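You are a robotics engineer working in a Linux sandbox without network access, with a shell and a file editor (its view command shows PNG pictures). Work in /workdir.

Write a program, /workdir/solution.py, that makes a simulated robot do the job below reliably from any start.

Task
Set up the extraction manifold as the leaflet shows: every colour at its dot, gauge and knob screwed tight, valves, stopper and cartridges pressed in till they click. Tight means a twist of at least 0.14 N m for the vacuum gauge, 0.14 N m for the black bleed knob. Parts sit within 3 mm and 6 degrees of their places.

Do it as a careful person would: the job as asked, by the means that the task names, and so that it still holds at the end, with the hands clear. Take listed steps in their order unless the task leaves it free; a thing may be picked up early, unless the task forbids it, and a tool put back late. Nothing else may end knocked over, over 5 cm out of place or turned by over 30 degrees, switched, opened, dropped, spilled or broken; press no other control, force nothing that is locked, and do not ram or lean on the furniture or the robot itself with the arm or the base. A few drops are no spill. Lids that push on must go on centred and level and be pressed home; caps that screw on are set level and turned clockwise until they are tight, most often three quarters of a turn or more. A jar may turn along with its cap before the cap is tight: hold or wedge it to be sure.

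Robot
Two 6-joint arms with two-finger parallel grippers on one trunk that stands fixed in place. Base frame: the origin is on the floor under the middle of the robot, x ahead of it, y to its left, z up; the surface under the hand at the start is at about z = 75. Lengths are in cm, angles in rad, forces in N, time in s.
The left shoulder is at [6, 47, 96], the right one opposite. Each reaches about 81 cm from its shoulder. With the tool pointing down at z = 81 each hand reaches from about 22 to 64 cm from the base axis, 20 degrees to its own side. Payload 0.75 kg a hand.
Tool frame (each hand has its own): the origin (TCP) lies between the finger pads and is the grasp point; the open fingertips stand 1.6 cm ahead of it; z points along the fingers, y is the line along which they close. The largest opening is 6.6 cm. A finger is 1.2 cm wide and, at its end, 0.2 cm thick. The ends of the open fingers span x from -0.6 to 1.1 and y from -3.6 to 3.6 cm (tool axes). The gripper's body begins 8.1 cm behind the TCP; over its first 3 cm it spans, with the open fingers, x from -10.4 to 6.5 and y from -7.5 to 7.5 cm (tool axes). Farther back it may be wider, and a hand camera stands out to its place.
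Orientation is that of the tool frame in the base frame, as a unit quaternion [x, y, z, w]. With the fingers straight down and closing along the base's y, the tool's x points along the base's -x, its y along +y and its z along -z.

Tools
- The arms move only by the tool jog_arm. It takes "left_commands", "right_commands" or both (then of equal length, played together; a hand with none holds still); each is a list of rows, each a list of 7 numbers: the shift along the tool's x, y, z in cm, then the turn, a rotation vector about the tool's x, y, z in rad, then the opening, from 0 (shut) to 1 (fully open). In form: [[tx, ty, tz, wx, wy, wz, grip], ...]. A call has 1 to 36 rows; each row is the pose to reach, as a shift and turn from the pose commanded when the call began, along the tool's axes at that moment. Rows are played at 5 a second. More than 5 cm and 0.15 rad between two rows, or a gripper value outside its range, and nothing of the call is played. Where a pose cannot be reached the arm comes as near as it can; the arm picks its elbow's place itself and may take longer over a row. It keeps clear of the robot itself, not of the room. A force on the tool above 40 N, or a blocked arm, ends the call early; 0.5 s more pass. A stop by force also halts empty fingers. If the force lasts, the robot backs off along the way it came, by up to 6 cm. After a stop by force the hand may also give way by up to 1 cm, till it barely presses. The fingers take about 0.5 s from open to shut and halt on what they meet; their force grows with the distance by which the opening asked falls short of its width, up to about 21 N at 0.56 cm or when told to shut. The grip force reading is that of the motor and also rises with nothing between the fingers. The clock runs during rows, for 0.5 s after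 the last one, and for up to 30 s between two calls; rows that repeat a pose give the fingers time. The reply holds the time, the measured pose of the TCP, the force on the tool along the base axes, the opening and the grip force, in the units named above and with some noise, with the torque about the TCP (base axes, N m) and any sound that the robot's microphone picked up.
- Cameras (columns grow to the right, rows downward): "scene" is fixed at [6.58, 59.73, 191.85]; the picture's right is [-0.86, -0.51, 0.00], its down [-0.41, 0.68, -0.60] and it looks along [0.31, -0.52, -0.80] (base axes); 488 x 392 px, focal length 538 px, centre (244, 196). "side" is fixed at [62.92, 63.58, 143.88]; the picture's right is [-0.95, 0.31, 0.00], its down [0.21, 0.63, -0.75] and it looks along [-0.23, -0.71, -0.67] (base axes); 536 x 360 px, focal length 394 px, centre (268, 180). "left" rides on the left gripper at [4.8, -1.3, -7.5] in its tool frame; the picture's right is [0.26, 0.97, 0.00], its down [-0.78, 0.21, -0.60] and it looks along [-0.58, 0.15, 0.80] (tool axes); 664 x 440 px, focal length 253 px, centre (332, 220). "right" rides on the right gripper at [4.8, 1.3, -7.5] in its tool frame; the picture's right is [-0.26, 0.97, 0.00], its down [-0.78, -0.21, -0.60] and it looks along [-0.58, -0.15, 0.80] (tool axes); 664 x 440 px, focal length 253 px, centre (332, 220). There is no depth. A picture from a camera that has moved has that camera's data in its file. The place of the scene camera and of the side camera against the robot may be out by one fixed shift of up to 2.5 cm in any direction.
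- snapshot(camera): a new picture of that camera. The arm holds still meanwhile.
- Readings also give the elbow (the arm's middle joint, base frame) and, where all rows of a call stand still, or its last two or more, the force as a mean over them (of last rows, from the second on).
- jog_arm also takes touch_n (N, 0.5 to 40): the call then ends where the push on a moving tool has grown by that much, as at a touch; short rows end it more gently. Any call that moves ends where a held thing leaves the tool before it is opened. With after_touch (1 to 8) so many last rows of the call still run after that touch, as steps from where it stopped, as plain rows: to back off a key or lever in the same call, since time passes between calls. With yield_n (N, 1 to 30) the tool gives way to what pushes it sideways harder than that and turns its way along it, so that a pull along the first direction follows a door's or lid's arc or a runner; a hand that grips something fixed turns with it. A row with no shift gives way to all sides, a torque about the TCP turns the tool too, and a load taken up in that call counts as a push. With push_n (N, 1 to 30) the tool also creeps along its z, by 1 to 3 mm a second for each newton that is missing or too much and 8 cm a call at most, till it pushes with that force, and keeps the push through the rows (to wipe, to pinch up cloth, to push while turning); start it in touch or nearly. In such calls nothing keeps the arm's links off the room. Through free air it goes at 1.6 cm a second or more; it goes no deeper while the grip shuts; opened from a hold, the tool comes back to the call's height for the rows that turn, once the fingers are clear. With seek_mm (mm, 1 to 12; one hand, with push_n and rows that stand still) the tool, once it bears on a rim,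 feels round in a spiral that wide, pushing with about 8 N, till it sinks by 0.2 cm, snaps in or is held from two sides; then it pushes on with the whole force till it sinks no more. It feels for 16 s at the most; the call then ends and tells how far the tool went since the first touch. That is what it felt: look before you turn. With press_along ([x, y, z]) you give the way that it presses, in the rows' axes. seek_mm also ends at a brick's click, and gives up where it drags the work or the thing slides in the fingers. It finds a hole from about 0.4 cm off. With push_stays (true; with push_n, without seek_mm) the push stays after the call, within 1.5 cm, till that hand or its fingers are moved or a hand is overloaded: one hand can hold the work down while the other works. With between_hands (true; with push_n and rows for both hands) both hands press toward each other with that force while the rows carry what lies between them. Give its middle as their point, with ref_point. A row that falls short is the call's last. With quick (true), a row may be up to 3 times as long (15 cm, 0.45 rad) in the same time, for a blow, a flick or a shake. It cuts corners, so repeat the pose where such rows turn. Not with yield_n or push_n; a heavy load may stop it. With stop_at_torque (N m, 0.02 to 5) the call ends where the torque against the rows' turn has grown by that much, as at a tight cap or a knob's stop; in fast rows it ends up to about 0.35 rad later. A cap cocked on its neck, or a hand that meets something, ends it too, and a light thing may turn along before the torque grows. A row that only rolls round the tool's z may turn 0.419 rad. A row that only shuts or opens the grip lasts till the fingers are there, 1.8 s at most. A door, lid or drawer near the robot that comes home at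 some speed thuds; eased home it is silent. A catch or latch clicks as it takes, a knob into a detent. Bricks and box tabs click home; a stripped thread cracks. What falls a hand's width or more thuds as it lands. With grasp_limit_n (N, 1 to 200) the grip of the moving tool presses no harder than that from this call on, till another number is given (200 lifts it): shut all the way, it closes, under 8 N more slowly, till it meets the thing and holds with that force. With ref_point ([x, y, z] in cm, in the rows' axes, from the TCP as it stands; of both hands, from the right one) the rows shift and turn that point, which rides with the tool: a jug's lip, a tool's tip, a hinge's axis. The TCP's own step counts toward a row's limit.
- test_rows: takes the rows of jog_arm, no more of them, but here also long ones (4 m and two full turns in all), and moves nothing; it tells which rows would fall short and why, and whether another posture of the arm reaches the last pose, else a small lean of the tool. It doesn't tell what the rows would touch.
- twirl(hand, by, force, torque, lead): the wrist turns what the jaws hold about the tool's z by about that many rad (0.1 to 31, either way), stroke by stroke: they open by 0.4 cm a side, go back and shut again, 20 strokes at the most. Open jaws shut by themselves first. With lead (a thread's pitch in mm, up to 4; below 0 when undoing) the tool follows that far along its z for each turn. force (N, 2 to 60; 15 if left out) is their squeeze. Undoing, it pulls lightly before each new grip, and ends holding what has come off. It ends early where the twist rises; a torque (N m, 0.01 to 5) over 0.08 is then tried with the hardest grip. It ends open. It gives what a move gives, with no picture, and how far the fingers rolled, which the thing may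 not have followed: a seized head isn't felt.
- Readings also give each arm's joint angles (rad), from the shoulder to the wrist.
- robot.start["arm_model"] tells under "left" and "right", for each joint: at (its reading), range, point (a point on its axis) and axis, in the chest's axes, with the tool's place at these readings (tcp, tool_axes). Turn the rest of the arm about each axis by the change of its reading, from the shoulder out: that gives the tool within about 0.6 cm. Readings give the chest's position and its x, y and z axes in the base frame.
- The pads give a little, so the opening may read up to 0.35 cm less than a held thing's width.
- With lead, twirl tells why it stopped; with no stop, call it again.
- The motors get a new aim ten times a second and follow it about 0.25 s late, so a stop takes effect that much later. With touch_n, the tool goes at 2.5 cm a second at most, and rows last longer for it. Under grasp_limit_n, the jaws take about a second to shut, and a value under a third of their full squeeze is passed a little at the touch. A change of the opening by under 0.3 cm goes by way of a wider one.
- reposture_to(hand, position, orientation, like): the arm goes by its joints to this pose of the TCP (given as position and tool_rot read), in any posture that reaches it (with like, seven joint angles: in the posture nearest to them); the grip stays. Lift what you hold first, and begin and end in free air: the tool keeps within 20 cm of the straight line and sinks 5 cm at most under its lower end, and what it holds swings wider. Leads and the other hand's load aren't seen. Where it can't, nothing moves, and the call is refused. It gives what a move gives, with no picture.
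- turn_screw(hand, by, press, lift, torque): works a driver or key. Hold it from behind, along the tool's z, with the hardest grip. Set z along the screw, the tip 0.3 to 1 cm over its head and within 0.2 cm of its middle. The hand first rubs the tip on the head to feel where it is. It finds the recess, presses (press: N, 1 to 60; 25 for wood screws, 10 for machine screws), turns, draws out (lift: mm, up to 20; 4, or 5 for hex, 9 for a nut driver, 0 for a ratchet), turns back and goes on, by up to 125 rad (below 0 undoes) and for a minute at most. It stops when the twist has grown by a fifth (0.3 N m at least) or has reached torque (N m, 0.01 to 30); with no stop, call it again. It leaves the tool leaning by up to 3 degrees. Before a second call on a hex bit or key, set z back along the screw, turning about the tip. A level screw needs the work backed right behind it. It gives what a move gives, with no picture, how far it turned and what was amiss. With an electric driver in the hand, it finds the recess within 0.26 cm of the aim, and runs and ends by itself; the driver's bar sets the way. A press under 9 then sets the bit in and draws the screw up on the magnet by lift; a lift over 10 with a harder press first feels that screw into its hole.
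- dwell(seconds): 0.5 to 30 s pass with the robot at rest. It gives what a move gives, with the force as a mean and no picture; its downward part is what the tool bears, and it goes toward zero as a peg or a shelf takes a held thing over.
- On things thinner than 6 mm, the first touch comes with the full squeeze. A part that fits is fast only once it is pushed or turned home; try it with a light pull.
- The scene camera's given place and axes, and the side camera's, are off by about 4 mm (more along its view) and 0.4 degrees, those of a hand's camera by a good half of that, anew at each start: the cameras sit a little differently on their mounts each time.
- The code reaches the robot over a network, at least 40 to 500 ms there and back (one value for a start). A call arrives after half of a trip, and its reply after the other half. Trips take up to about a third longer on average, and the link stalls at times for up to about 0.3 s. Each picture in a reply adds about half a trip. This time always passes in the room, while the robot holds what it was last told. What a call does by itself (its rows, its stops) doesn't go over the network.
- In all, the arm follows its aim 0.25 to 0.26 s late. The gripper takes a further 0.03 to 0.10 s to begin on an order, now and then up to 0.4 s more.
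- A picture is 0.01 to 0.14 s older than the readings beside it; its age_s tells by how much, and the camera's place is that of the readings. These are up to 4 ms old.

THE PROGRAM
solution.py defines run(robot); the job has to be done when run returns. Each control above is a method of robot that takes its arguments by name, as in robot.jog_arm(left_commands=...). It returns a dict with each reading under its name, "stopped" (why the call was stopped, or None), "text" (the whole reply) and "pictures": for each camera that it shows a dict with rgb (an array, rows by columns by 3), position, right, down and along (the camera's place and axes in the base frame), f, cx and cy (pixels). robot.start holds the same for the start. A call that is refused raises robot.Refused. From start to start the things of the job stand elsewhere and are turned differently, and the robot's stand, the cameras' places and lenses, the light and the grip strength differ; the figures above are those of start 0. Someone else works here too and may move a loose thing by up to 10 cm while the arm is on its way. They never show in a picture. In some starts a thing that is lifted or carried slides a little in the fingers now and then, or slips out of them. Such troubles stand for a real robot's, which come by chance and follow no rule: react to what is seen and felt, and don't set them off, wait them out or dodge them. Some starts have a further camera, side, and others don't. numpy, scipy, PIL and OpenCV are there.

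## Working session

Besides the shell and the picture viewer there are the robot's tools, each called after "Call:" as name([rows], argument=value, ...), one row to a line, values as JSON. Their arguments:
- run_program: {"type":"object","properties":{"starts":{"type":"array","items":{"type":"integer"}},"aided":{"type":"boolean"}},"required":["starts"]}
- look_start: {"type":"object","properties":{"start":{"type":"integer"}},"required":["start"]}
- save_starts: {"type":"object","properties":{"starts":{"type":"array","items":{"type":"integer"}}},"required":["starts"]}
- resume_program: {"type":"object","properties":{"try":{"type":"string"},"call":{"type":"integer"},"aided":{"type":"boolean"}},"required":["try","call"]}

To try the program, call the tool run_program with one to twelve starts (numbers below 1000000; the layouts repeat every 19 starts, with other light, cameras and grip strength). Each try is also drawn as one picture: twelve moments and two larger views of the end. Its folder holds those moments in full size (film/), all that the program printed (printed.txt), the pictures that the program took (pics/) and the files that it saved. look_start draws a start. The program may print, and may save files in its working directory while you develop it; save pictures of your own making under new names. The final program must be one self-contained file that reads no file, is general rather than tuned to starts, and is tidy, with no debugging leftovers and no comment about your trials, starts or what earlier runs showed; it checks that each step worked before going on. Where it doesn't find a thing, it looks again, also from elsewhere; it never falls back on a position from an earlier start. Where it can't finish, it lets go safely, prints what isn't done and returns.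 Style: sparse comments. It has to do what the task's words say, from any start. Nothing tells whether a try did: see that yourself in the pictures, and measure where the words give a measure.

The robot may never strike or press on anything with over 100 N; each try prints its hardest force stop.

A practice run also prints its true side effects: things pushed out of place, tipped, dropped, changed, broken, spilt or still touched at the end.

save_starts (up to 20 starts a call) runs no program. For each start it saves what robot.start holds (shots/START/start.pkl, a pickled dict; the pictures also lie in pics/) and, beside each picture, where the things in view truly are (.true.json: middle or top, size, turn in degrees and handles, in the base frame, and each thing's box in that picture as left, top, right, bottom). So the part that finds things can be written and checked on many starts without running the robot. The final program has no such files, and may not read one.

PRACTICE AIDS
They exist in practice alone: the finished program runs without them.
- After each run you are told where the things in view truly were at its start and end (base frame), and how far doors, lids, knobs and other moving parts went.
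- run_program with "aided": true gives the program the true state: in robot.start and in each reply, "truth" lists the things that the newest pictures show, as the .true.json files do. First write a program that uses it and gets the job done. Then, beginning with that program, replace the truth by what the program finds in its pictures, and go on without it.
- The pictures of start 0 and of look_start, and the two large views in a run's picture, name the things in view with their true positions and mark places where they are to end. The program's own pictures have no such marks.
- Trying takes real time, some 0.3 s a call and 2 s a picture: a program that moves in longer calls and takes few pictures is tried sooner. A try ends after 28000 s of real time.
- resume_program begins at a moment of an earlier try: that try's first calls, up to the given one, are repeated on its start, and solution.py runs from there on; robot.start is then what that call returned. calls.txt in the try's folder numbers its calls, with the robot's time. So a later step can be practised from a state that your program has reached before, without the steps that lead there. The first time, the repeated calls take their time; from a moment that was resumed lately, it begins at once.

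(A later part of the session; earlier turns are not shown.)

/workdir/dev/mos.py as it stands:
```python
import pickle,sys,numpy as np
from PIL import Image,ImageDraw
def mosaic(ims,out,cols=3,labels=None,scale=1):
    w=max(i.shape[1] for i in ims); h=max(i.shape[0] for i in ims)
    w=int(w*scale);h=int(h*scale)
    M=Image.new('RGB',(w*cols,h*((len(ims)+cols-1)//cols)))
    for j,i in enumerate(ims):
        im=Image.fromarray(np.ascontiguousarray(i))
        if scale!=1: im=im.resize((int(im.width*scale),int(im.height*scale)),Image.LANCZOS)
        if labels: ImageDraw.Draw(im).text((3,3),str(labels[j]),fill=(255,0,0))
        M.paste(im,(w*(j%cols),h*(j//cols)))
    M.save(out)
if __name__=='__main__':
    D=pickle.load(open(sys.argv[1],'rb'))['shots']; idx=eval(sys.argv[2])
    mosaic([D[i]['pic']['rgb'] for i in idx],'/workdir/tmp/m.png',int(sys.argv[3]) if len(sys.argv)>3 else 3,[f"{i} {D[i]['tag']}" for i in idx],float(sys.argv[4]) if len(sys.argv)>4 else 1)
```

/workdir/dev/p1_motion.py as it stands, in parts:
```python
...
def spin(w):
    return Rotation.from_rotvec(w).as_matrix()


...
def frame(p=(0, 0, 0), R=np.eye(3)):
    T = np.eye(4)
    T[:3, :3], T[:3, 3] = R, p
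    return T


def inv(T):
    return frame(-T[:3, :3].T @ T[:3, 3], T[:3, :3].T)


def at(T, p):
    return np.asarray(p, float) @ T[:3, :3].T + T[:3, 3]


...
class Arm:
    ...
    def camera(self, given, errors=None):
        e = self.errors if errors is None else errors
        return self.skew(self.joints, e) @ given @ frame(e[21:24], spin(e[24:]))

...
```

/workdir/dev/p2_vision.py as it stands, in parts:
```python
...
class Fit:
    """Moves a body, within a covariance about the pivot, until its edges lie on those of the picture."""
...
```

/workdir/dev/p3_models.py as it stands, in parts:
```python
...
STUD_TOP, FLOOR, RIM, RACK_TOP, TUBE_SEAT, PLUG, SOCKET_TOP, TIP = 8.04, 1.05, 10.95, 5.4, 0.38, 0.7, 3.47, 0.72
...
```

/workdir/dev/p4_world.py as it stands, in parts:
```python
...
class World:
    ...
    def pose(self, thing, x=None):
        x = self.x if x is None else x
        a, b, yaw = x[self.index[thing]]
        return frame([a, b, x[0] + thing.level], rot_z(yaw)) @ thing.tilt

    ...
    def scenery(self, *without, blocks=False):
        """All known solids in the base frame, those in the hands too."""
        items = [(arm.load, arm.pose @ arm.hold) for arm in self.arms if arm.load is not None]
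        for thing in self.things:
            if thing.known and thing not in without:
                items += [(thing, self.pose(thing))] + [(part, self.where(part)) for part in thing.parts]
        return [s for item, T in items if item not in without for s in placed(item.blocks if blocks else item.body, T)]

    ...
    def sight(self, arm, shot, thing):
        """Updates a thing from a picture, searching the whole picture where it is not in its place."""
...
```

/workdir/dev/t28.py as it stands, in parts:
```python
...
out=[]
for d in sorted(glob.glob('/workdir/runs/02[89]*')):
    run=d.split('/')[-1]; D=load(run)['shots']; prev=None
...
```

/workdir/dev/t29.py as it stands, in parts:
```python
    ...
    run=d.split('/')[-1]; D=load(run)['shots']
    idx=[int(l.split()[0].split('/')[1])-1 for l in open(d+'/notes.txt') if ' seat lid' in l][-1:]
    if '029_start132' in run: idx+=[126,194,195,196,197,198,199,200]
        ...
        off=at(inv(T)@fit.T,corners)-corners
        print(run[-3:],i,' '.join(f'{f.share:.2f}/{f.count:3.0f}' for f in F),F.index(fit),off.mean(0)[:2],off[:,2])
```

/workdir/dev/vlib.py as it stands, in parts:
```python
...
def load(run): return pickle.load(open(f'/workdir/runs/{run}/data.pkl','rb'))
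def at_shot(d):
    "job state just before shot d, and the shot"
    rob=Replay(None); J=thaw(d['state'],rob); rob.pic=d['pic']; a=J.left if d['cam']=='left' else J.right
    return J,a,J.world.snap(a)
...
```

```bash
cd /workdir/dev; cat > t30.py <<'P'
from vlib import *
import sys,glob
corners=np.array([[x,y,0] for x in (-9,9) for y in (-4,4)])
for d in sorted(glob.glob('/workdir/runs/02[89]*')):
    run=d.split('/')[-1]; D=load(run)['shots']
    idx=[int(l.split()[0].split('/')[1])-1 for l in open(d+'/notes.txt') if ' seat rack' in l]
    for i in idx:
        J,a,shot=at_shot(D[i]); W=J.world; ok=W.sight(a,shot,W.chamber); lid=W.rack
        T=W.pose(lid); s=''
        H=[np.eye(4)]+[frame([.6*u,.6*v,PLUG/2],spin([v*PLUG/9.4,-u*PLUG/22,0])) for u,v in ((1,0),(-1,0),(0,1),(0,-1))]
        F=[Fit(shot,a.camera(shot.T),lid.solids,T@h,np.diag(np.square([.4,.4,.15,.012,.012,.02])),at(T,[0,0,2]),W.scenery(lid)) for h in H]
        fit=max(F,key=lambda f:f.count*f.share)
        off=at(inv(T)@fit.T,corners)-corners
        print(run[-3:],i,int(ok),' '.join(f'{f.share:.2f}/{f.count:3.0f}' for f in F),F.index(fit),off.mean(0)[:2],off[:,2],(at(inv(T)@F[0].T,corners)-corners)[:,2])
P
python t30.py
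```

```text
116 72 1 0.96/132 0.84/117 0.96/132 0.82/113 0.88/121 2 [0.02 0.08] [ 0.06  0.06 -0.12 -0.11] [-0.02 -0.03 -0.03 -0.04]
124 72 1 0.90/125 0.80/111 0.78/108 0.77/107 0.76/104 0 [-0.08  0.19] [-0.06 -0.06 -0.03 -0.02] [-0.06 -0.06 -0.03 -0.02]
125 65 1 0.93/133 0.78/111 0.87/123 0.76/108 0.79/113 0 [0.16 0.03] [-0.01 -0.02 -0.05 -0.06] [-0.01 -0.02 -0.05 -0.06]
126 69 1 0.97/132 0.82/113 0.91/124 0.79/108 0.85/117 0 [0.14 0.12] [-0.03 -0.04 -0.05 -0.05] [-0.03 -0.04 -0.05 -0.05]
127 62 1 0.70/ 96 0.57/ 81 0.60/ 84 0.60/ 84 0.62/ 87 0 [0.03 0.14] [-0.06 -0.07 -0.06 -0.07] [-0.06 -0.07 -0.06 -0.07]
127 63 1 0.68/ 82 0.61/ 77 0.61/ 77 0.59/ 75 0.70/ 87 4 [ 0.07 -0.45] [ 0.5  -0.13  0.54 -0.09] [ 0.01 -0.01 -0.04 -0.06]
125 62 1 0.89/122 0.81/113 0.90/122 0.74/103 0.87/119 2 [-0.09 -0.03] [ 0.1   0.11 -0.14 -0.13] [-0.01 -0.02 -0.05 -0.05]
128 69 1 0.95/133 0.89/124 0.79/110 0.77/107 0.80/112 0 [0.07 0.11] [-0.02 -0.02 -0.01  0.  ] [-0.02 -0.02 -0.01  0.  ]
129 63 1 0.97/134 0.82/114 0.91/125 0.77/107 0.85/118 0 [0.12 0.05] [ 0.   -0.01 -0.05 -0.05] [ 0.   -0.01 -0.05 -0.05]
130 67 1 0.94/129 0.81/112 0.91/124 0.76/104 0.82/113 0 [0.03 0.17] [-0.01 -0.02 -0.03 -0.04] [-0.01 -0.02 -0.03 -0.04]
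131 64 1 0.98/134 0.88/121 0.97/133 0.82/113 0.89/122 0 [0.08 0.06] [-0.04 -0.05 -0.05 -0.05] [-0.04 -0.05 -0.05 -0.05]
132 77 1 0.78/105 0.67/ 91 0.68/ 93 0.68/ 93 0.70/ 95 0 [-0.15  0.19] [-0.08 -0.09 -0.03 -0.04] [-0.08 -0.09 -0.03 -0.04]
133 69 1 0.93/128 0.83/114 0.77/106 0.76/106 0.80/111 0 [0.04 0.14] [-0.06 -0.05 -0.07 -0.06] [-0.06 -0.05 -0.07 -0.06]
134 68 1 0.98/134 0.96/131 0.86/118 0.79/108 0.90/123 0 [-0.01  0.06] [-0.05 -0.05 -0.04 -0.04] [-0.05 -0.05 -0.04 -0.04]
135 65 1 0.99/135 0.81/111 0.92/125 0.78/107 0.81/112 0 [0.01 0.11] [-0.02 -0.02 -0.05 -0.05] [-0.02 -0.02 -0.05 -0.05]
136 65 1 0.81/112 0.67/ 92 0.67/ 92 0.72/ 99 0.75/104 0 [0.14 0.1 ] [-0.1  -0.1  -0.08 -0.09] [-0.1  -0.1  -0.08 -0.09]
136 66 1 0.81/101 0.67/ 84 0.76/ 96 0.63/ 77 0.76/ 92 0 [0.07 0.02] [ 0.01 -0.01 -0.06 -0.08] [ 0.01 -0.01 -0.06 -0.08]
```

```bash
cd /workdir/dev; wc -l p*.py; cat mk.sh mkfinal.sh; cat p6_job.py
```

```text
  352 p1_motion.py
  312 p2_vision.py
  126 p3_models.py
  234 p4_world.py
  138 p5_room.py
  774 p6_job.py
   10 p7_run.py
 1946 total
#!/bin/bash
# mk.sh experiment.py [run_dir call]
cd /workdir/dev
cat p1_motion.py p2_vision.py p3_models.py p4_world.py p5_room.py p6_job.py dbg.py $1 > ../solution.py
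if [ -n "$2" ]; then python - $2 $3 >> ../solution.py <<'P'
import sys,base64,zlib
print('RESUME=(%s,%r)'%(sys.argv[2],base64.b64encode(zlib.compress(open(f'../runs/{sys.argv[1]}/ck{sys.argv[2]}.pkl','rb').read())).decode()))
P
fi
python -m py_compile ../solution.py && echo built
#!/bin/bash
cd /workdir/dev
cat p1_motion.py p2_vision.py p3_models.py p4_world.py p5_room.py p6_job.py p7_run.py | grep -v '#D$' > ../solution.py
python -m py_compile ../solution.py && python -m pyflakes ../solution.py 2>/dev/null; grep -nE "note\(|checkpoint|TRUTH" ../solution.py; wc -l ../solution.py


# ---------------------------------------------------------------- the job

SCREW_PLACE, FILL_PLACE = np.array([26.5, 12., np.pi / 2]), np.array([26.5, -2.5, np.pi / 2])
VIEWS = {"left": [(52, 17, 0.4), (55, 20, -1.4), (62, 4, -0.5), (40, -8, -1.)],
         "right": [(57, -38, -0.6), (57, -40, 1.4), (58, -18, 0.6), (40, -12, 1.)]}


def view(target, facing, distance, tilt=0.55):
    """The tool pose from which the hand camera has the target in the free part of its picture."""
    T = tool([0, 0, 0], facing, tilt - 0.33)
    return shifted(T, target - distance * (np.sin(tilt) * flat(facing) - np.cos(tilt) * UP) - at(T, [4.8, 0, -7.5]))


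def upright(T, hold, tip):
    """The tool pose near T in which a held part stands upright with its lower end at `tip`."""
    axis = np.cross(T[:3, :3] @ hold[:3, 2], UP)
    R = spin(axis / np.sinc(np.arcsin(np.linalg.norm(axis)) / np.pi)) @ T[:3, :3]
    return frame(tip - R @ hold[:3, 3], R)


def holding(part, P, facing, lean):
    """The tool pose that has a part standing at P between its pads."""
    return pinch(at(P, [0, 0, part.grasp]), facing, lean, 0.05 if part.kind in PORTS else 0.27)


class Hands:
    """Looking, travelling, gripping and dragging."""

    def __init__(self, robot):
        self.link = Link(robot)
        self.left, self.right = self.arms = [Arm(self.link, name) for name in ("left", "right")]
        self.world = World(self.link, self.arms)
        self.drags, self.shot, self.taken_at, self.taken_level = 0, None, None, 0.

    def rest_pose(self, arm):
        side = np.sign(arm.shoulder[1])
        return tool([30, 42 * side, 104], -0.2 * side)

    def use(self, arm):
        for other in self.arms:
            if other is not arm and np.linalg.norm(other.pose[:3, 3] - self.rest_pose(other)[:3, 3]) > 4:
                self.travel(other, self.rest_pose(other))

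    def within_reach(self, arm, T):
        for _ in range(30):
            if arm.solve(T, 0., 0.5) is not None:
                return T
            T = shifted(T, -0.7 * flat(arm.bearing(at(T, [0, 0, -HAND]))))
        raise Trouble(f"the {arm.name} arm cannot get near {np.round(T[:3, 3], 1)}")

    def outline(self, arm):
        points = hand_points(min(arm.read("opening"), FULL_OPEN))
        return points if arm.load is None else np.vstack([points, at(arm.hold, shell(arm.load.blocks))])

    def clear(self, arm, T):
        """T, or a pose near it that is within reach and over all that stands there."""
        ground = Ground(self.world, 1.2)
        for _ in range(2):
            T = self.within_reach(arm, shifted(T, max(ground.depth(at(T, self.outline(arm))).max() + 1.5, 0) * UP))
        return T

    def travel(self, arm, T, step=4.):
        """Rises, crosses over all that stands in the way, and sinks to T."""
        if arm.unsure:
            self.go(arm, self.clear(arm, arm.pose))
            before = arm.pose  #D
            arm.reposture(arm.command)
            note('resync', nudge(before, arm.pose, before[:3, 3]))  #D
        start, end = arm.joints, arm.solve(T)
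        if end is None:
            raise Trouble(f"the {arm.name} arm cannot reach {np.round(T[:3, 3], 1)}")
        ground, points = Ground(self.world, 1.2), self.outline(arm)
        n = int(np.abs((end - start) * [55, 35, 35, 20, 20, 12]).max() / 2) + 2
        poses = [arm.skew(q) @ arm.forward(q) for q in np.linspace(start, end, n)]
        for _ in range(2):
            need = np.array([P[2, 3] + max(ground.depth(at(P, points)).max() + 1.5, 0) for P in poses])
            need = np.max([need, np.r_[need[1:], 0], np.r_[0, need[:-1]]], 0)
            need = np.minimum(np.maximum.accumulate(need), np.maximum.accumulate(need[::-1])[::-1])
            poses = [self.within_reach(arm, shifted(P, (z - P[2, 3]) * UP)) for P, z in zip(poses, need)]
        poses = poses[:-1:2] + poses[-1:]
        ends = [self.within_reach(arm, shifted(P, t * (Q[2, 3] - P[2, 3]) * UP))
                for P, Q in ((arm.pose, poses[0]), (T, poses[-1])) for t in (0.5, 0.75)]
        route = ends[:2] * int(poses[0][2, 3] - arm.pose[2, 3] > 6) + poses + ends[:1:-1] * int(poses[-1][2, 3] - T[2, 3] > 6)
        self.go(arm, *route, T, step=step)

    def go(self, arm, *poses, step=3.):
        self.check(arm, arm.move(*poses, step=step))

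    def check(self, arm, stopped):
        load = arm.load
        if load is not None and (arm.read("opening") < 0.3 or "left the tool" in str(stopped)):
            arm.load = None
            if isinstance(load, Part):
                load.rest(None, arm.pose @ arm.hold)
            else:
                load.level = 0.
                self.world.put(load, arm.pose @ arm.hold, 2., 0.2)
            checkpoint(self, 'dropped ' + load.name)  #D
            raise Trouble(f"the {load.name} slipped out of the fingers")
        if stopped:
            raise Trouble(f"the {arm.name} arm was stopped: {stopped}")

    def look(self, arm, *things):
        """Takes a picture and updates the things from it. Returns those that it showed."""
        self.shot = self.world.snap(arm)
        seen = [thing for thing in things if self.world.sight(arm, self.shot, thing)]
        note('look', arm.name, [t.name[:3] + ('+' if t in seen else '-') for t in things], *[self.world.x[self.world.index[t]] for t in seen[:2]])  #D
        return seen

    def look_at(self, arm, target, facing, distance, *things):
        self.use(arm)
        self.travel(arm, self.clear(arm, view(np.array(target, float), facing, distance)), 4.5)
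        return self.look(arm, *things)

    def nearer_arm(self, point):
        return min(self.arms, key=lambda arm: np.linalg.norm(arm.shoulder[:2] - point[:2]))

    def find(self, thing):
        """Looks for a thing where it was, then from all round."""
        world, group = self.world, self.world.joined(thing)
        if thing.known:
            p = at(world.pose(thing), [0, 0, 3])
            arm = self.nearer_arm(p)
            for turn, distance in ((0, 34), (0.6, 40), (-0.6, 30)):
                if self.look_at(arm, p, arm.bearing(p) + turn, distance, *group):
                    return
        for x, y in [(x, y) for y in (-15, -35, 8, 28) for x in (38, 58)]:
            arm = self.nearer_arm(np.array([x, y]))
            if self.look_at(arm, [x, y, world.bench + 2], arm.bearing([x, y]) * 0.6, 38, *group):
                return
        raise Trouble(f"the {thing.name} is not to be seen")

    def survey(self):
        world = self.world
        for arm in self.arms:
            arm.reposture(arm.solve(self.rest_pose(arm)))
        for arm in self.arms:
            for x, y, facing in VIEWS[arm.name]:
                self.look_at(arm, [x, y, world.bench + 2], facing, 38, *world.things)
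        for thing in world.things:
            if not thing.known:
                self.find(thing)
        for arm, holder in ((self.right, world.valves), (self.left, world.tubes)):
            self.use(arm)
            p = at(world.pose(holder), [0, 0, 24]) - [8, 0, 0]
            for turn in (-2., -0.7, 0.7, 2.):
                self.travel(arm, self.within_reach(arm, tool(p, arm.bearing(p) + turn)))
                self.look(arm, *(thing for thing in world.things if not thing.loose))
            note('mount', arm.errors[21:24], np.sqrt(np.diag(world.P))[world.index[arm][21:24]])  #D

    def close_in(self, arm, thing, aim, heights, part=None):
        """Comes down on the pose that `aim` gives, looking at the thing from a far and a near height."""
        first, bias = aim(), np.zeros(3)
        far, near = -heights[0] * first[:3, 2], heights[1] * unit(UP - first[:3, 2])

        def seen_from(move, offset):
            move(arm, self.within_reach(arm, shifted(aim(), offset)))
            seen = self.look(arm, thing)
            if part is not None:
                self.world.locate(arm, self.shot, part)
            if gap(first, aim()) > 2.5:
                raise Trouble(f"the {thing.name} has moved")
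            return seen

        if not (seen_from(self.travel, far) and seen_from(self.go, near)):
            self.find(thing)
            self.use(arm)
            seen_from(self.travel, far)
            seen_from(self.go, near)
        for _ in range(3):
            self.go(arm, shifted(aim(), bias), step=1.5)
            off = (arm.pose - aim())[:3, 3]
            note('at', off)  #D
            if np.linalg.norm(off * [1, 1, 0.7]) < 0.4:
                return
            bias -= 0.7 * off * (off[2] < 0.4)
            seen_from(self.go, near)
        self.go(arm, shifted(aim(), bias), step=1.5)

    def close(self, arm, width):
        before, opening = arm.read("opening"), arm.jaws(width + 0.25, 0)
        arm.unsure = True
        note('close', width, opening, arm.read('grip_force'))  #D
        if not width - 0.55 < opening < width + 0.3:
            arm.jaws(before)
            raise Trouble(f"the {arm.name} fingers closed to {opening} cm instead of {width}")

    def take_hold(self, thing, grip):
        arm = grip.arm
        self.use(arm)
        arm.jaws(grip.opening)
        self.close_in(arm, thing, lambda: self.world.pose(thing) @ grip.T, (9, 3.5))
        self.close(arm, grip.width)

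    def drag(self, thing, grips, wish, shortfall, enough):
        world = self.world
        for _ in range(8):
            if shortfall(world.x[world.index[thing]]) <= enough:
                return
            self.drags += 1
            grip, way = plan_drag(world, thing, grips, wish, shortfall, self.drags)
            note('drag', thing.name, grip.arm.name, grip.T[:3, 3], grip.facing, grip.lean, grip.motion, way[0], way[-1], plan_drag.best[0], len(plan_drag.best[3]))  #D
            arm, first = grip.arm, world.pose(thing)
            self.take_hold(thing, grip)
            error = world.pose(thing)[:3, 3] - first[:3, 3]
            poses = [frame([x, y, world.bench + 0.1] + error * (1 - k / len(way)), rot_z(yaw)) for k, (x, y, yaw) in enumerate(way)]
            try:
                self.go(arm, *[T @ grip.T for T in poses], step=1.2)
            finally:
                arm.relax()
                note('dragged', arm.pose[:3, 3] - (poses[-1] @ grip.T)[:3, 3], arm.read('opening'))  #D
                world.put(thing, arm.pose @ inv(grip.T), 0.7, 0.06)
                arm.jaws(grip.opening)
            self.travel(arm, self.within_reach(arm, shifted(arm.pose, 9 * UP)))
            if not self.look(arm, thing):
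                self.find(thing)
        raise Trouble(f"the {thing.name} does not follow the hand")

    def best_hold(self, arm, part, P, lean, rise, ground):
        """The cost and facing of the best way to hold a part that stands at P."""
        points, out = hand_points(part.width + 0.9), []
        for facing in arm.bearing(P[:3, 3]) + np.linspace(-1.5, 1.5, 31):
            T = holding(part, P, facing, lean)
            wrist = at(T, [0, 0, -HAND]) - arm.shoulder
            far, roll = np.linalg.norm(wrist + rise * UP), abs(wrap(facing - heading(wrist)))
            touching = [np.sqrt((g.depth(at(T, points)) > -0.1).sum()) for g in ground]
            out.append((1e3 * (far > WRIST_REACH or (lean > 0 and roll > 1.2)) + roll + 10 * touching[0] + touching[1], facing))
        return min(out)

    def pick(self, arm, part, goal, headroom):
        """Grips a part and draws it out of its holder. Returns a tool pose that would hold it at the goal."""
        world = self.world
        self.use(arm)
        rise = 0 if part.home is world.lid else part.home.mouth - part.home.seat + 0.9
        ground, options = [Ground(world, margin, part) for margin in (0.2, 0.7)], []
        for lean in np.arange(0, 0.75, 0.07):
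            (a, here), (b, there) = (self.best_hold(arm, part, P, lean, r, ground) for P, r in ((world.where(part), rise), (goal, headroom)))
            options.append((a + b + 8 * lean, lean, here, there))
        cost, lean, here, there = min(options)
        note('pick', part.name, round(cost, 1), lean, round(here, 2), round(there, 2))  #D
        if cost > 1e3:
            raise Trouble(f"the {part.name} is out of reach")
        arm.jaws(part.width + 1.3)
        self.close_in(arm, part.home, lambda: holding(part, world.where(part), here, lean), (10, 3.2), part)
        self.close(arm, part.width)
        part.rest(None, world.where(part))
        self.lift(arm, part, part.place, rise)
        return holding(part, goal, there, lean)

    def lift(self, arm, load, P, rise):
        hold = inv(arm.pose) @ P
        aside = at(hold, [0, 0, load.grasp])[1]
        arm.load, arm.hold, self.taken_at = load, shifted(hold, [0, -aside, 0]), arm.pose
        if rise:
            self.rise(arm, rise)
        self.review(arm)

    def review(self, arm, *things):
        """Looks at how the load sits in the fingers."""
        self.look(arm, *things)
        self.world.in_hand(arm, self.shot)

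    def part_aim(self, arm, thing, mouth, T):
        return lambda height: upright(T, arm.hold, at(self.world.pose(thing), mouth) + height * UP)

    def thing_aim(self, arm, level):
        return lambda height: self.world.pose(self.world.chamber) @ frame((level + height) * UP) @ inv(arm.hold)

    def offset(self, arm, aim):
        """How far the lower end of the load is from the mouth that it is aimed at."""
        return (arm.pose @ arm.hold)[:3, 3] - (aim(0) @ arm.hold)[:3, 3]

    def bring(self, arm, thing, aim, heights):
        """Carries the load over its place and lowers it, looking from each height but the last."""
        if np.linalg.norm(self.offset(arm, aim)[:2]) > 1.5:
            self.travel(arm, self.within_reach(arm, aim(heights[0])))
        else:
            self.go(arm, self.within_reach(arm, aim(heights[0])), step=1.)
        for k, height in enumerate(heights[1:]):
            before = aim(0)
            self.review(arm, thing)
            if thing.astray:
                self.find(thing)
                self.use(arm)
            if gap(before, aim(0)) > 0.8 or gap(arm.pose, aim(heights[k])) > 4:
                self.travel(arm, self.within_reach(arm, aim(heights[k])), 1.5)
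< truncated lines 312-494 >
...(12):
            self.regrip(arm, part, stud)
            arm.jaws(0, limit=40 / part.width)
            if arm.roll(2.6, 0.25, stop_at_torque=0.08) and self.tighten(arm):
                break
            self.let_go(arm, part.width + 1.5)
        else:
            raise Trouble(f"the {name} does not get tight")
        self.let_go(arm, part.width + 1.1)
        self.rise(arm, 5)
        self.inspect(arm, part)
        note('screwed', part.place[2, 3] - stud[2])  #D
        part.place = frame([*stud[:2], part.place[2, 3]])
        if part.place[2, 3] > stud[2] - THREADS[name][1] + 0.2:
            raise Trouble(f"the {name} binds before it is home")

    def tighten(self, arm):
        """Turns on with the hardest grip. True once the wrist is wound up by a twist of some 0.25 N m."""
        arm.jaws(0)
        for _ in range(8):
            before = arm.joints[5]
            arm.roll(before + 0.036)
            note('tighten', arm.joints[5] - before, arm.command[5] - arm.joints[5], arm.read('ft_torque'))  #D
            if arm.command[5] - arm.joints[5] > 0.029:
                return True
        return False

    def fetch(self, thing, drags, lifts):
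        """Drags the rack or the lid until a hand can lift it and set it on the chamber, and lifts it."""
        world = self.world
        self.find(world.chamber)
        if not thing.level:
            self.move_chamber(FILL_PLACE)
        self.find(thing)
        goal = world.x[world.index[world.chamber]]
        lifts = [g for g in lifts if g.strain(goal, world.bench + RIM + 1)[0] == 0]
        if not lifts:
            raise Trouble("the chamber is out of reach")

        def shortfalls(states):
            ground = Ground(world, 1., thing)
            return np.array([g.strain(states, world.bench + 7)[0] +
                             np.sqrt((ground.depth(carried(states, g.points, world.bench + thing.level - 0.1)) > 0).sum(-1)) for g in lifts])

        if not thing.level:
            self.drag(thing, drags, goal + [17, 0, 0], lambda states: shortfalls(states).min(0), 0.8)
        state = world.x[world.index[thing]]
        awkward = [g.strain(state, world.bench)[1] + 2 * g.strain(goal, world.bench + RIM)[1] for g in lifts]
        grip = lifts[np.argmin(10 * shortfalls(state) + awkward)]
        note('lift', thing.name, grip.arm.name, grip.facing, shortfalls(state), np.array(awkward))  #D
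        arm, p = grip.arm, at(world.pose(world.chamber), [0, 0, 6])
        self.look_at(arm, p, arm.bearing(p), 28, world.chamber)
        self.take_hold(thing, grip)
        thing.known, self.taken_level = False, thing.level
        P, thing.tilt = world.pose(thing), np.eye(4)
        self.lift(arm, thing, P, 2.5)
        checkpoint(self, thing.name + ' held')  #D
        for aside in (11, 15, 8):
            self.travel(arm, self.clear(arm, shifted(self.thing_aim(arm, RIM)(1.5), [aside, 0, 0])))
            if self.look(arm, *world.joined(world.chamber)):
                break
        return arm

    def check_seat(self, thing):
        """Whether the rack or the lid lies level and at its full depth. Notes its tilt where it does not."""
        world = self.world
        p = at(world.pose(world.chamber), [0, 0, thing.level + 3])
        arm, corners = self.nearer_arm(p), [[x, y, 0] for x in (-9, 9) for y in (-4, 4)]
        for turn in (0.4, -0.4, 0.9):
            self.look_at(arm, p, arm.bearing(p) + turn, 24, world.chamber)
            T = world.pose(thing)
            fit = Fit(self.shot, arm.camera(self.shot.T), thing.solids, T, np.diag(np.square([0.6, 0.6, 0.4, 0.03, 0.03, 0.03])),
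                      at(T, [0, 0, 2]), world.scenery(thing))
            raised = at(fit.T, corners)[:, 2] - world.bench - thing.level
            note('seat', thing.name, round(fit.share, 2), round(fit.count), raised, fit.T[:2, 3] - world.pose(world.chamber)[:2, 3])  #D
            if fit.share > 0.6 and fit.count > 30:
                thing.tilt = np.eye(4)
                world.put(thing, fit.T, 0.2, 0.02)
                if np.abs(raised).max() < 0.5 and np.ptp(raised) < 0.3:
                    self.look(arm, thing)
                    thing.doubtful = False
                    return True
                thing.tilt = inv(world.pose(thing)) @ fit.T
        return False

    def settled(self, thing, level):
        """Whether the rack or the lid, last let go over the chamber, has come to lie in its place."""
        world = self.world
        if np.linalg.norm((world.pose(thing) - world.pose(world.chamber))[:2, 3]) > 3:
            return False
        thing.level, thing.tilt = level, np.eye(4)
        world.put(thing, world.pose(world.chamber), 0.2, 0.02)
        for _ in range(2):
            if self.check_seat(thing):
                return True
            self.find(thing)
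        return False

    def dip(self, arm, aim):
        """Starts the rack in with one corner first, and levels it along the walls."""
        world = self.world
        side = np.sign(at(inv(world.pose(world.chamber)), arm.shoulder)) * [1, 1, 0]
        corner = side * [10.5, 4.1, 0]

        def pose(roll, pitch, inward, depth):
            T = frame(corner - inward * side + (RIM - depth) * UP, spin([-side[1] * roll, side[0] * pitch, 0]))
            return world.pose(world.chamber) @ T @ frame(-corner) @ inv(arm.hold)

        for _ in range(3):
            self.travel(arm, self.within_reach(arm, aim(3.5)), 2.)
            self.review(arm)
            self.go(arm, pose(0.22, 0.08, 0.45, -0.9), pose(0.22, 0.08, 0.45, 0.85), pose(0.22, 0.08, -0.3, 0.9),
                    pose(0.22, 0, -0.3, 1.), pose(0.1, 0, -0.3, 1.1), pose(0, 0, -0.1, 1.3), aim(-1.5), step=0.4)
            self.review(arm)
            note('dipped', self.offset(arm, aim), (arm.pose @ arm.hold)[:2, 2], arm.read('opening'))  #D
            if at(arm.pose @ arm.hold, shell(world.rack.body[:1]))[:, 2].max() < world.bench + RIM - 0.4:
                return
        raise Trouble("the rack does not go in")

    def set_rack(self):
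        world, rack, chamber = self.world, self.world.rack, self.world.chamber
        drags = [Grip(arm, [end * 10.1, 0, 7.3], side * np.pi / 2, lean, 0.4, 2.4)
                 for arm, end, side, lean in itertools.product(self.arms, (1, -1), (1, -1), (0, 0.3, 0.55))]
        lifts = [Grip(arm, [0, 0, RACK_TOP + 0.2], facing, 0, 3.9, 5.4) for arm in self.arms for facing in (0, np.pi)]
        if self.settled(rack, FLOOR):
            return
        arm = self.fetch(rack, drags, lifts)
        aim = self.thing_aim(arm, RIM)
        self.dip(arm, aim)
        # Any deeper, and the backs of the fingers wedge between the walls.
        self.go(arm, aim(FLOOR - RIM + 1.4), step=1.)
        note('down', self.offset(arm, aim), arm.read('opening'))  #D
        if self.offset(arm, aim)[2] > FLOOR - RIM + 2.6:
            raise Trouble("the rack sticks in the chamber")
        self.let_go(arm, 4.35)
        note('open', arm.read('opening'))  #D
        world.put(rack, world.pose(chamber))
        self.rise(arm, 8)
        if not self.settled(rack, FLOOR):
            raise Trouble("the rack is not seated")

    def set_tube(self, colour):
        world, arm, rack = self.world, self.left, self.world.rack
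        if not rack.level:
            raise Impasse("the rack is not in the chamber")
        part, seat = world.parts[f"{colour} tube"], frame([DOTS[colour], 0, TUBE_SEAT])
        self.recover(part, rack, seat[:3, 3])
        T = self.pick(arm, part, world.pose(rack) @ seat, RIM - FLOOR + 0.5)
        aim = self.part_aim(arm, rack, [DOTS[colour], 0, RACK_TOP], T)
        self.enter(arm, rack, aim, 5.5, 1.5)
        self.go(arm, aim(TUBE_SEAT + 0.1 - RACK_TOP), step=0.8)
        note('down', self.offset(arm, aim))  #D
        self.let_go(arm, part.width + 0.9)
        part.rest(rack, seat)
        self.rise(arm, 5)
        if self.inspect(arm, part)[2] > 0.5:
            raise Trouble(f"the {part.name} stands too high")

    def set_lid(self):
        world, lid, chamber = self.world, self.world.lid, self.world.chamber
        drags = [Grip(arm, [end * 8, 0, SOCKET_TOP + 0.15], facing, lean, 1.22, 2.2) for arm, end, facing, lean in
                 itertools.product(self.arms, (1, -1), np.arange(12) * np.pi / 6, (0, 0.3, 0.55, 0.78))]
        lifts = [Grip(arm, [0, 0, 2.55], facing, 0, 2.9, 4.6) for arm in self.arms for facing in (0, np.pi)]
        if not world.rack.level:
            raise Impasse("the rack is not in the chamber")
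        if self.settled(lid, RIM - PLUG):
            return
        arm = self.fetch(lid, drags, lifts)
        aim = self.thing_aim(arm, RIM)
        self.enter(arm, chamber, aim, 2.5, PLUG + 0.15)
        self.check(arm, arm.lean_on(6))
        note('down', self.offset(arm, aim), arm.read('opening'))  #D
        self.let_go(arm, 4.6)
        world.put(lid, world.pose(chamber))
        self.rise(arm, 5)
        if not self.settled(lid, RIM - PLUG):
            raise Trouble("the lid is not seated")

    def reseat_lid(self):
        """Slides a lid that has come to ride on the rim downhill, by its stopper or a valve, until it drops in."""
        world, lid = self.world, self.world.lid
        if not lid.parts:
            return self.set_lid()
        for _ in range(4):
            if self.check_seat(lid):
                return
            self.find(lid)
            if lid.tilt[2, 2] < 1:
                part = min(lid.parts, key=lambda part: part.length)
                arm, seat = self.nearer_arm(world.where(part)[:3, 3]), part.place
                downhill = flat(heading(world.pose(lid)[:2, 2]))
                self.pick(arm, part, world.where(part), 0)
                try:
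                    T = shifted(arm.pose, (world.bench + lid.level + seat[2, 3] - (arm.pose @ arm.hold)[2, 3]) * UP)
                    self.check(arm, arm.press(arm.pose, 2, [shifted(T, 1.2 * downhill)], 0.2))
                finally:
                    self.let_go(arm, part.width + 1.1)
                    part.rest(lid, seat)
                self.rise(arm, 4)
                lid.tilt = np.eye(4)
                world.put(lid, shifted(world.pose(lid), downhill), 0.5, 0.03)
        raise Trouble("the lid is not seated")

    def click_in(self, arm, aim):
        """Presses harder and harder, short of what would make the part slide in the fingers."""
        clicks = self.link.clicks
        self.go(arm, aim(min(self.offset(arm, aim)[2], -0.5)), step=0.3)
        note('entered', self.offset(arm, aim))  #D
        for force, sink in ((5, 0.2), (2.5, 0.1), (3, 0), (3, 0)):
            if self.link.clicks == clicks and np.linalg.norm(self.offset(arm, aim)[:2]) < 0.35:
                self.check(arm, arm.lean_on(force, sink))
        return self.link.clicks > clicks

    def plug(self, part):
        world, arm, lid = self.world, self.right, self.world.lid
        name, mouth = part.name, np.array([DOTS[part.colour or "black"], 0, SOCKET_TOP])
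        if not lid.level:
            raise Impasse("the lid is not on the chamber")
        if lid.doubtful:
            self.reseat_lid()
        if part.kind == "cartridge":
            valve = world.parts[f"{part.colour} valve"]
            if valve.home is not lid:
                raise Impasse(f"the {valve.name} is missing")
            mouth[2] += valve.length - TIP
        self.recover(part, lid, mouth - TIP * UP)
        inside = part.home is lid
        aim = self.part_aim(arm, lid, mouth, self.pick(arm, part, world.pose(lid) @ frame(mouth), 3))
        # A part that has gone in is never drawn out again, since the lid would come up with it.
        for first in (4, 2.5, 2.5, 2.5, 2.5):
            if part.clicked:
                break
            if not inside:
                self.bring(arm, lid, aim, (first, 1.3, 0.3))
                if np.linalg.norm(self.offset(arm, aim)[:2]) > 0.2:
                    continue
            part.clicked = self.click_in(arm, aim)
            note('clicked' if part.clicked else 'no click', self.offset(arm, aim))  #D
            arm.relax()
            if not part.clicked:
                self.review(arm, lid)
            inside = inside or part.clicked or self.offset(arm, aim)[2] < -0.15
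        if not inside:
            raise Trouble(f"the {name} does not go in")
        for _ in range(2):
            straight = aim(self.offset(arm, aim)[2])
            if np.linalg.norm((arm.pose - straight)[:2, 3]) > 0.13:
                self.go(arm, straight)
                note('straightened', self.offset(arm, aim))  #D
        self.let_go(arm, part.width + 1.1)
        part.rest(lid, frame(mouth - TIP * UP))
        self.rise(arm, 4)
        off = self.inspect(arm, part)
        if not part.clicked:
            raise Trouble(f"the {name} has not clicked")
        if np.linalg.norm(off[:2]) > 0.22:
            raise Trouble(f"the {name} leans")

    def look_over(self):
        """Makes sure that the last parts have left the lid and the cartridges as they were."""
        world, arm, lid = self.world, self.right, self.world.lid
        if not lid.level:
            raise Impasse("the lid is not on the chamber")
        self.reseat_lid()
        self.use(arm)
        for part in [part for part in lid.parts if part.kind == "cartridge"]:
            part.place = frame([DOTS[part.colour], 0, part.place[2, 3]])
            if np.linalg.norm(self.inspect(arm, part)[:2]) > 0.27:
                self.plug(part)

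    def far_first(self, arm, colours):
        T = self.world.pose(self.world.chamber)
        return sorted(colours, key=lambda colour: -np.linalg.norm(at(T, [DOTS[colour], 0, 0]) - arm.shoulder))

    def steps(self):
        parts = self.world.parts
        yield "finding the knob", self.find_knob
        for name in PORTS:
            yield f"screwing the {name} on", self.screw, name
        yield "setting the rack in", self.set_rack
        for colour in self.far_first(self.left, COLOURS):
            yield f"setting the {colour} tube in", self.set_tube, colour
        yield "setting the lid on", self.set_lid
        names = ["stopper" if colour == "black" else f"{colour} valve" for colour in self.far_first(self.right, DOTS)]
        for name in names + [f"{colour} cartridge" for colour in self.far_first(self.right, COLOURS)]:
            yield f"pressing the {name} in", self.plug, parts[name]
        yield "checking the manifold", self.look_over

    def attempt(self, title, step, *arguments):
        for _ in range(8):
            try:
                step(*arguments)
                return True
            except Exception as trouble:
                print(f"{title}: {trouble}")
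                note('TROUBLE', title, trouble, '' if isinstance(trouble, Trouble) else traceback.format_exc())  #D
                self.clear_hands()
                if isinstance(trouble, Impasse):
                    break
        return False

    def withdraw(self):
        for arm in self.arms:
            self.travel(arm, self.rest_pose(arm))
```

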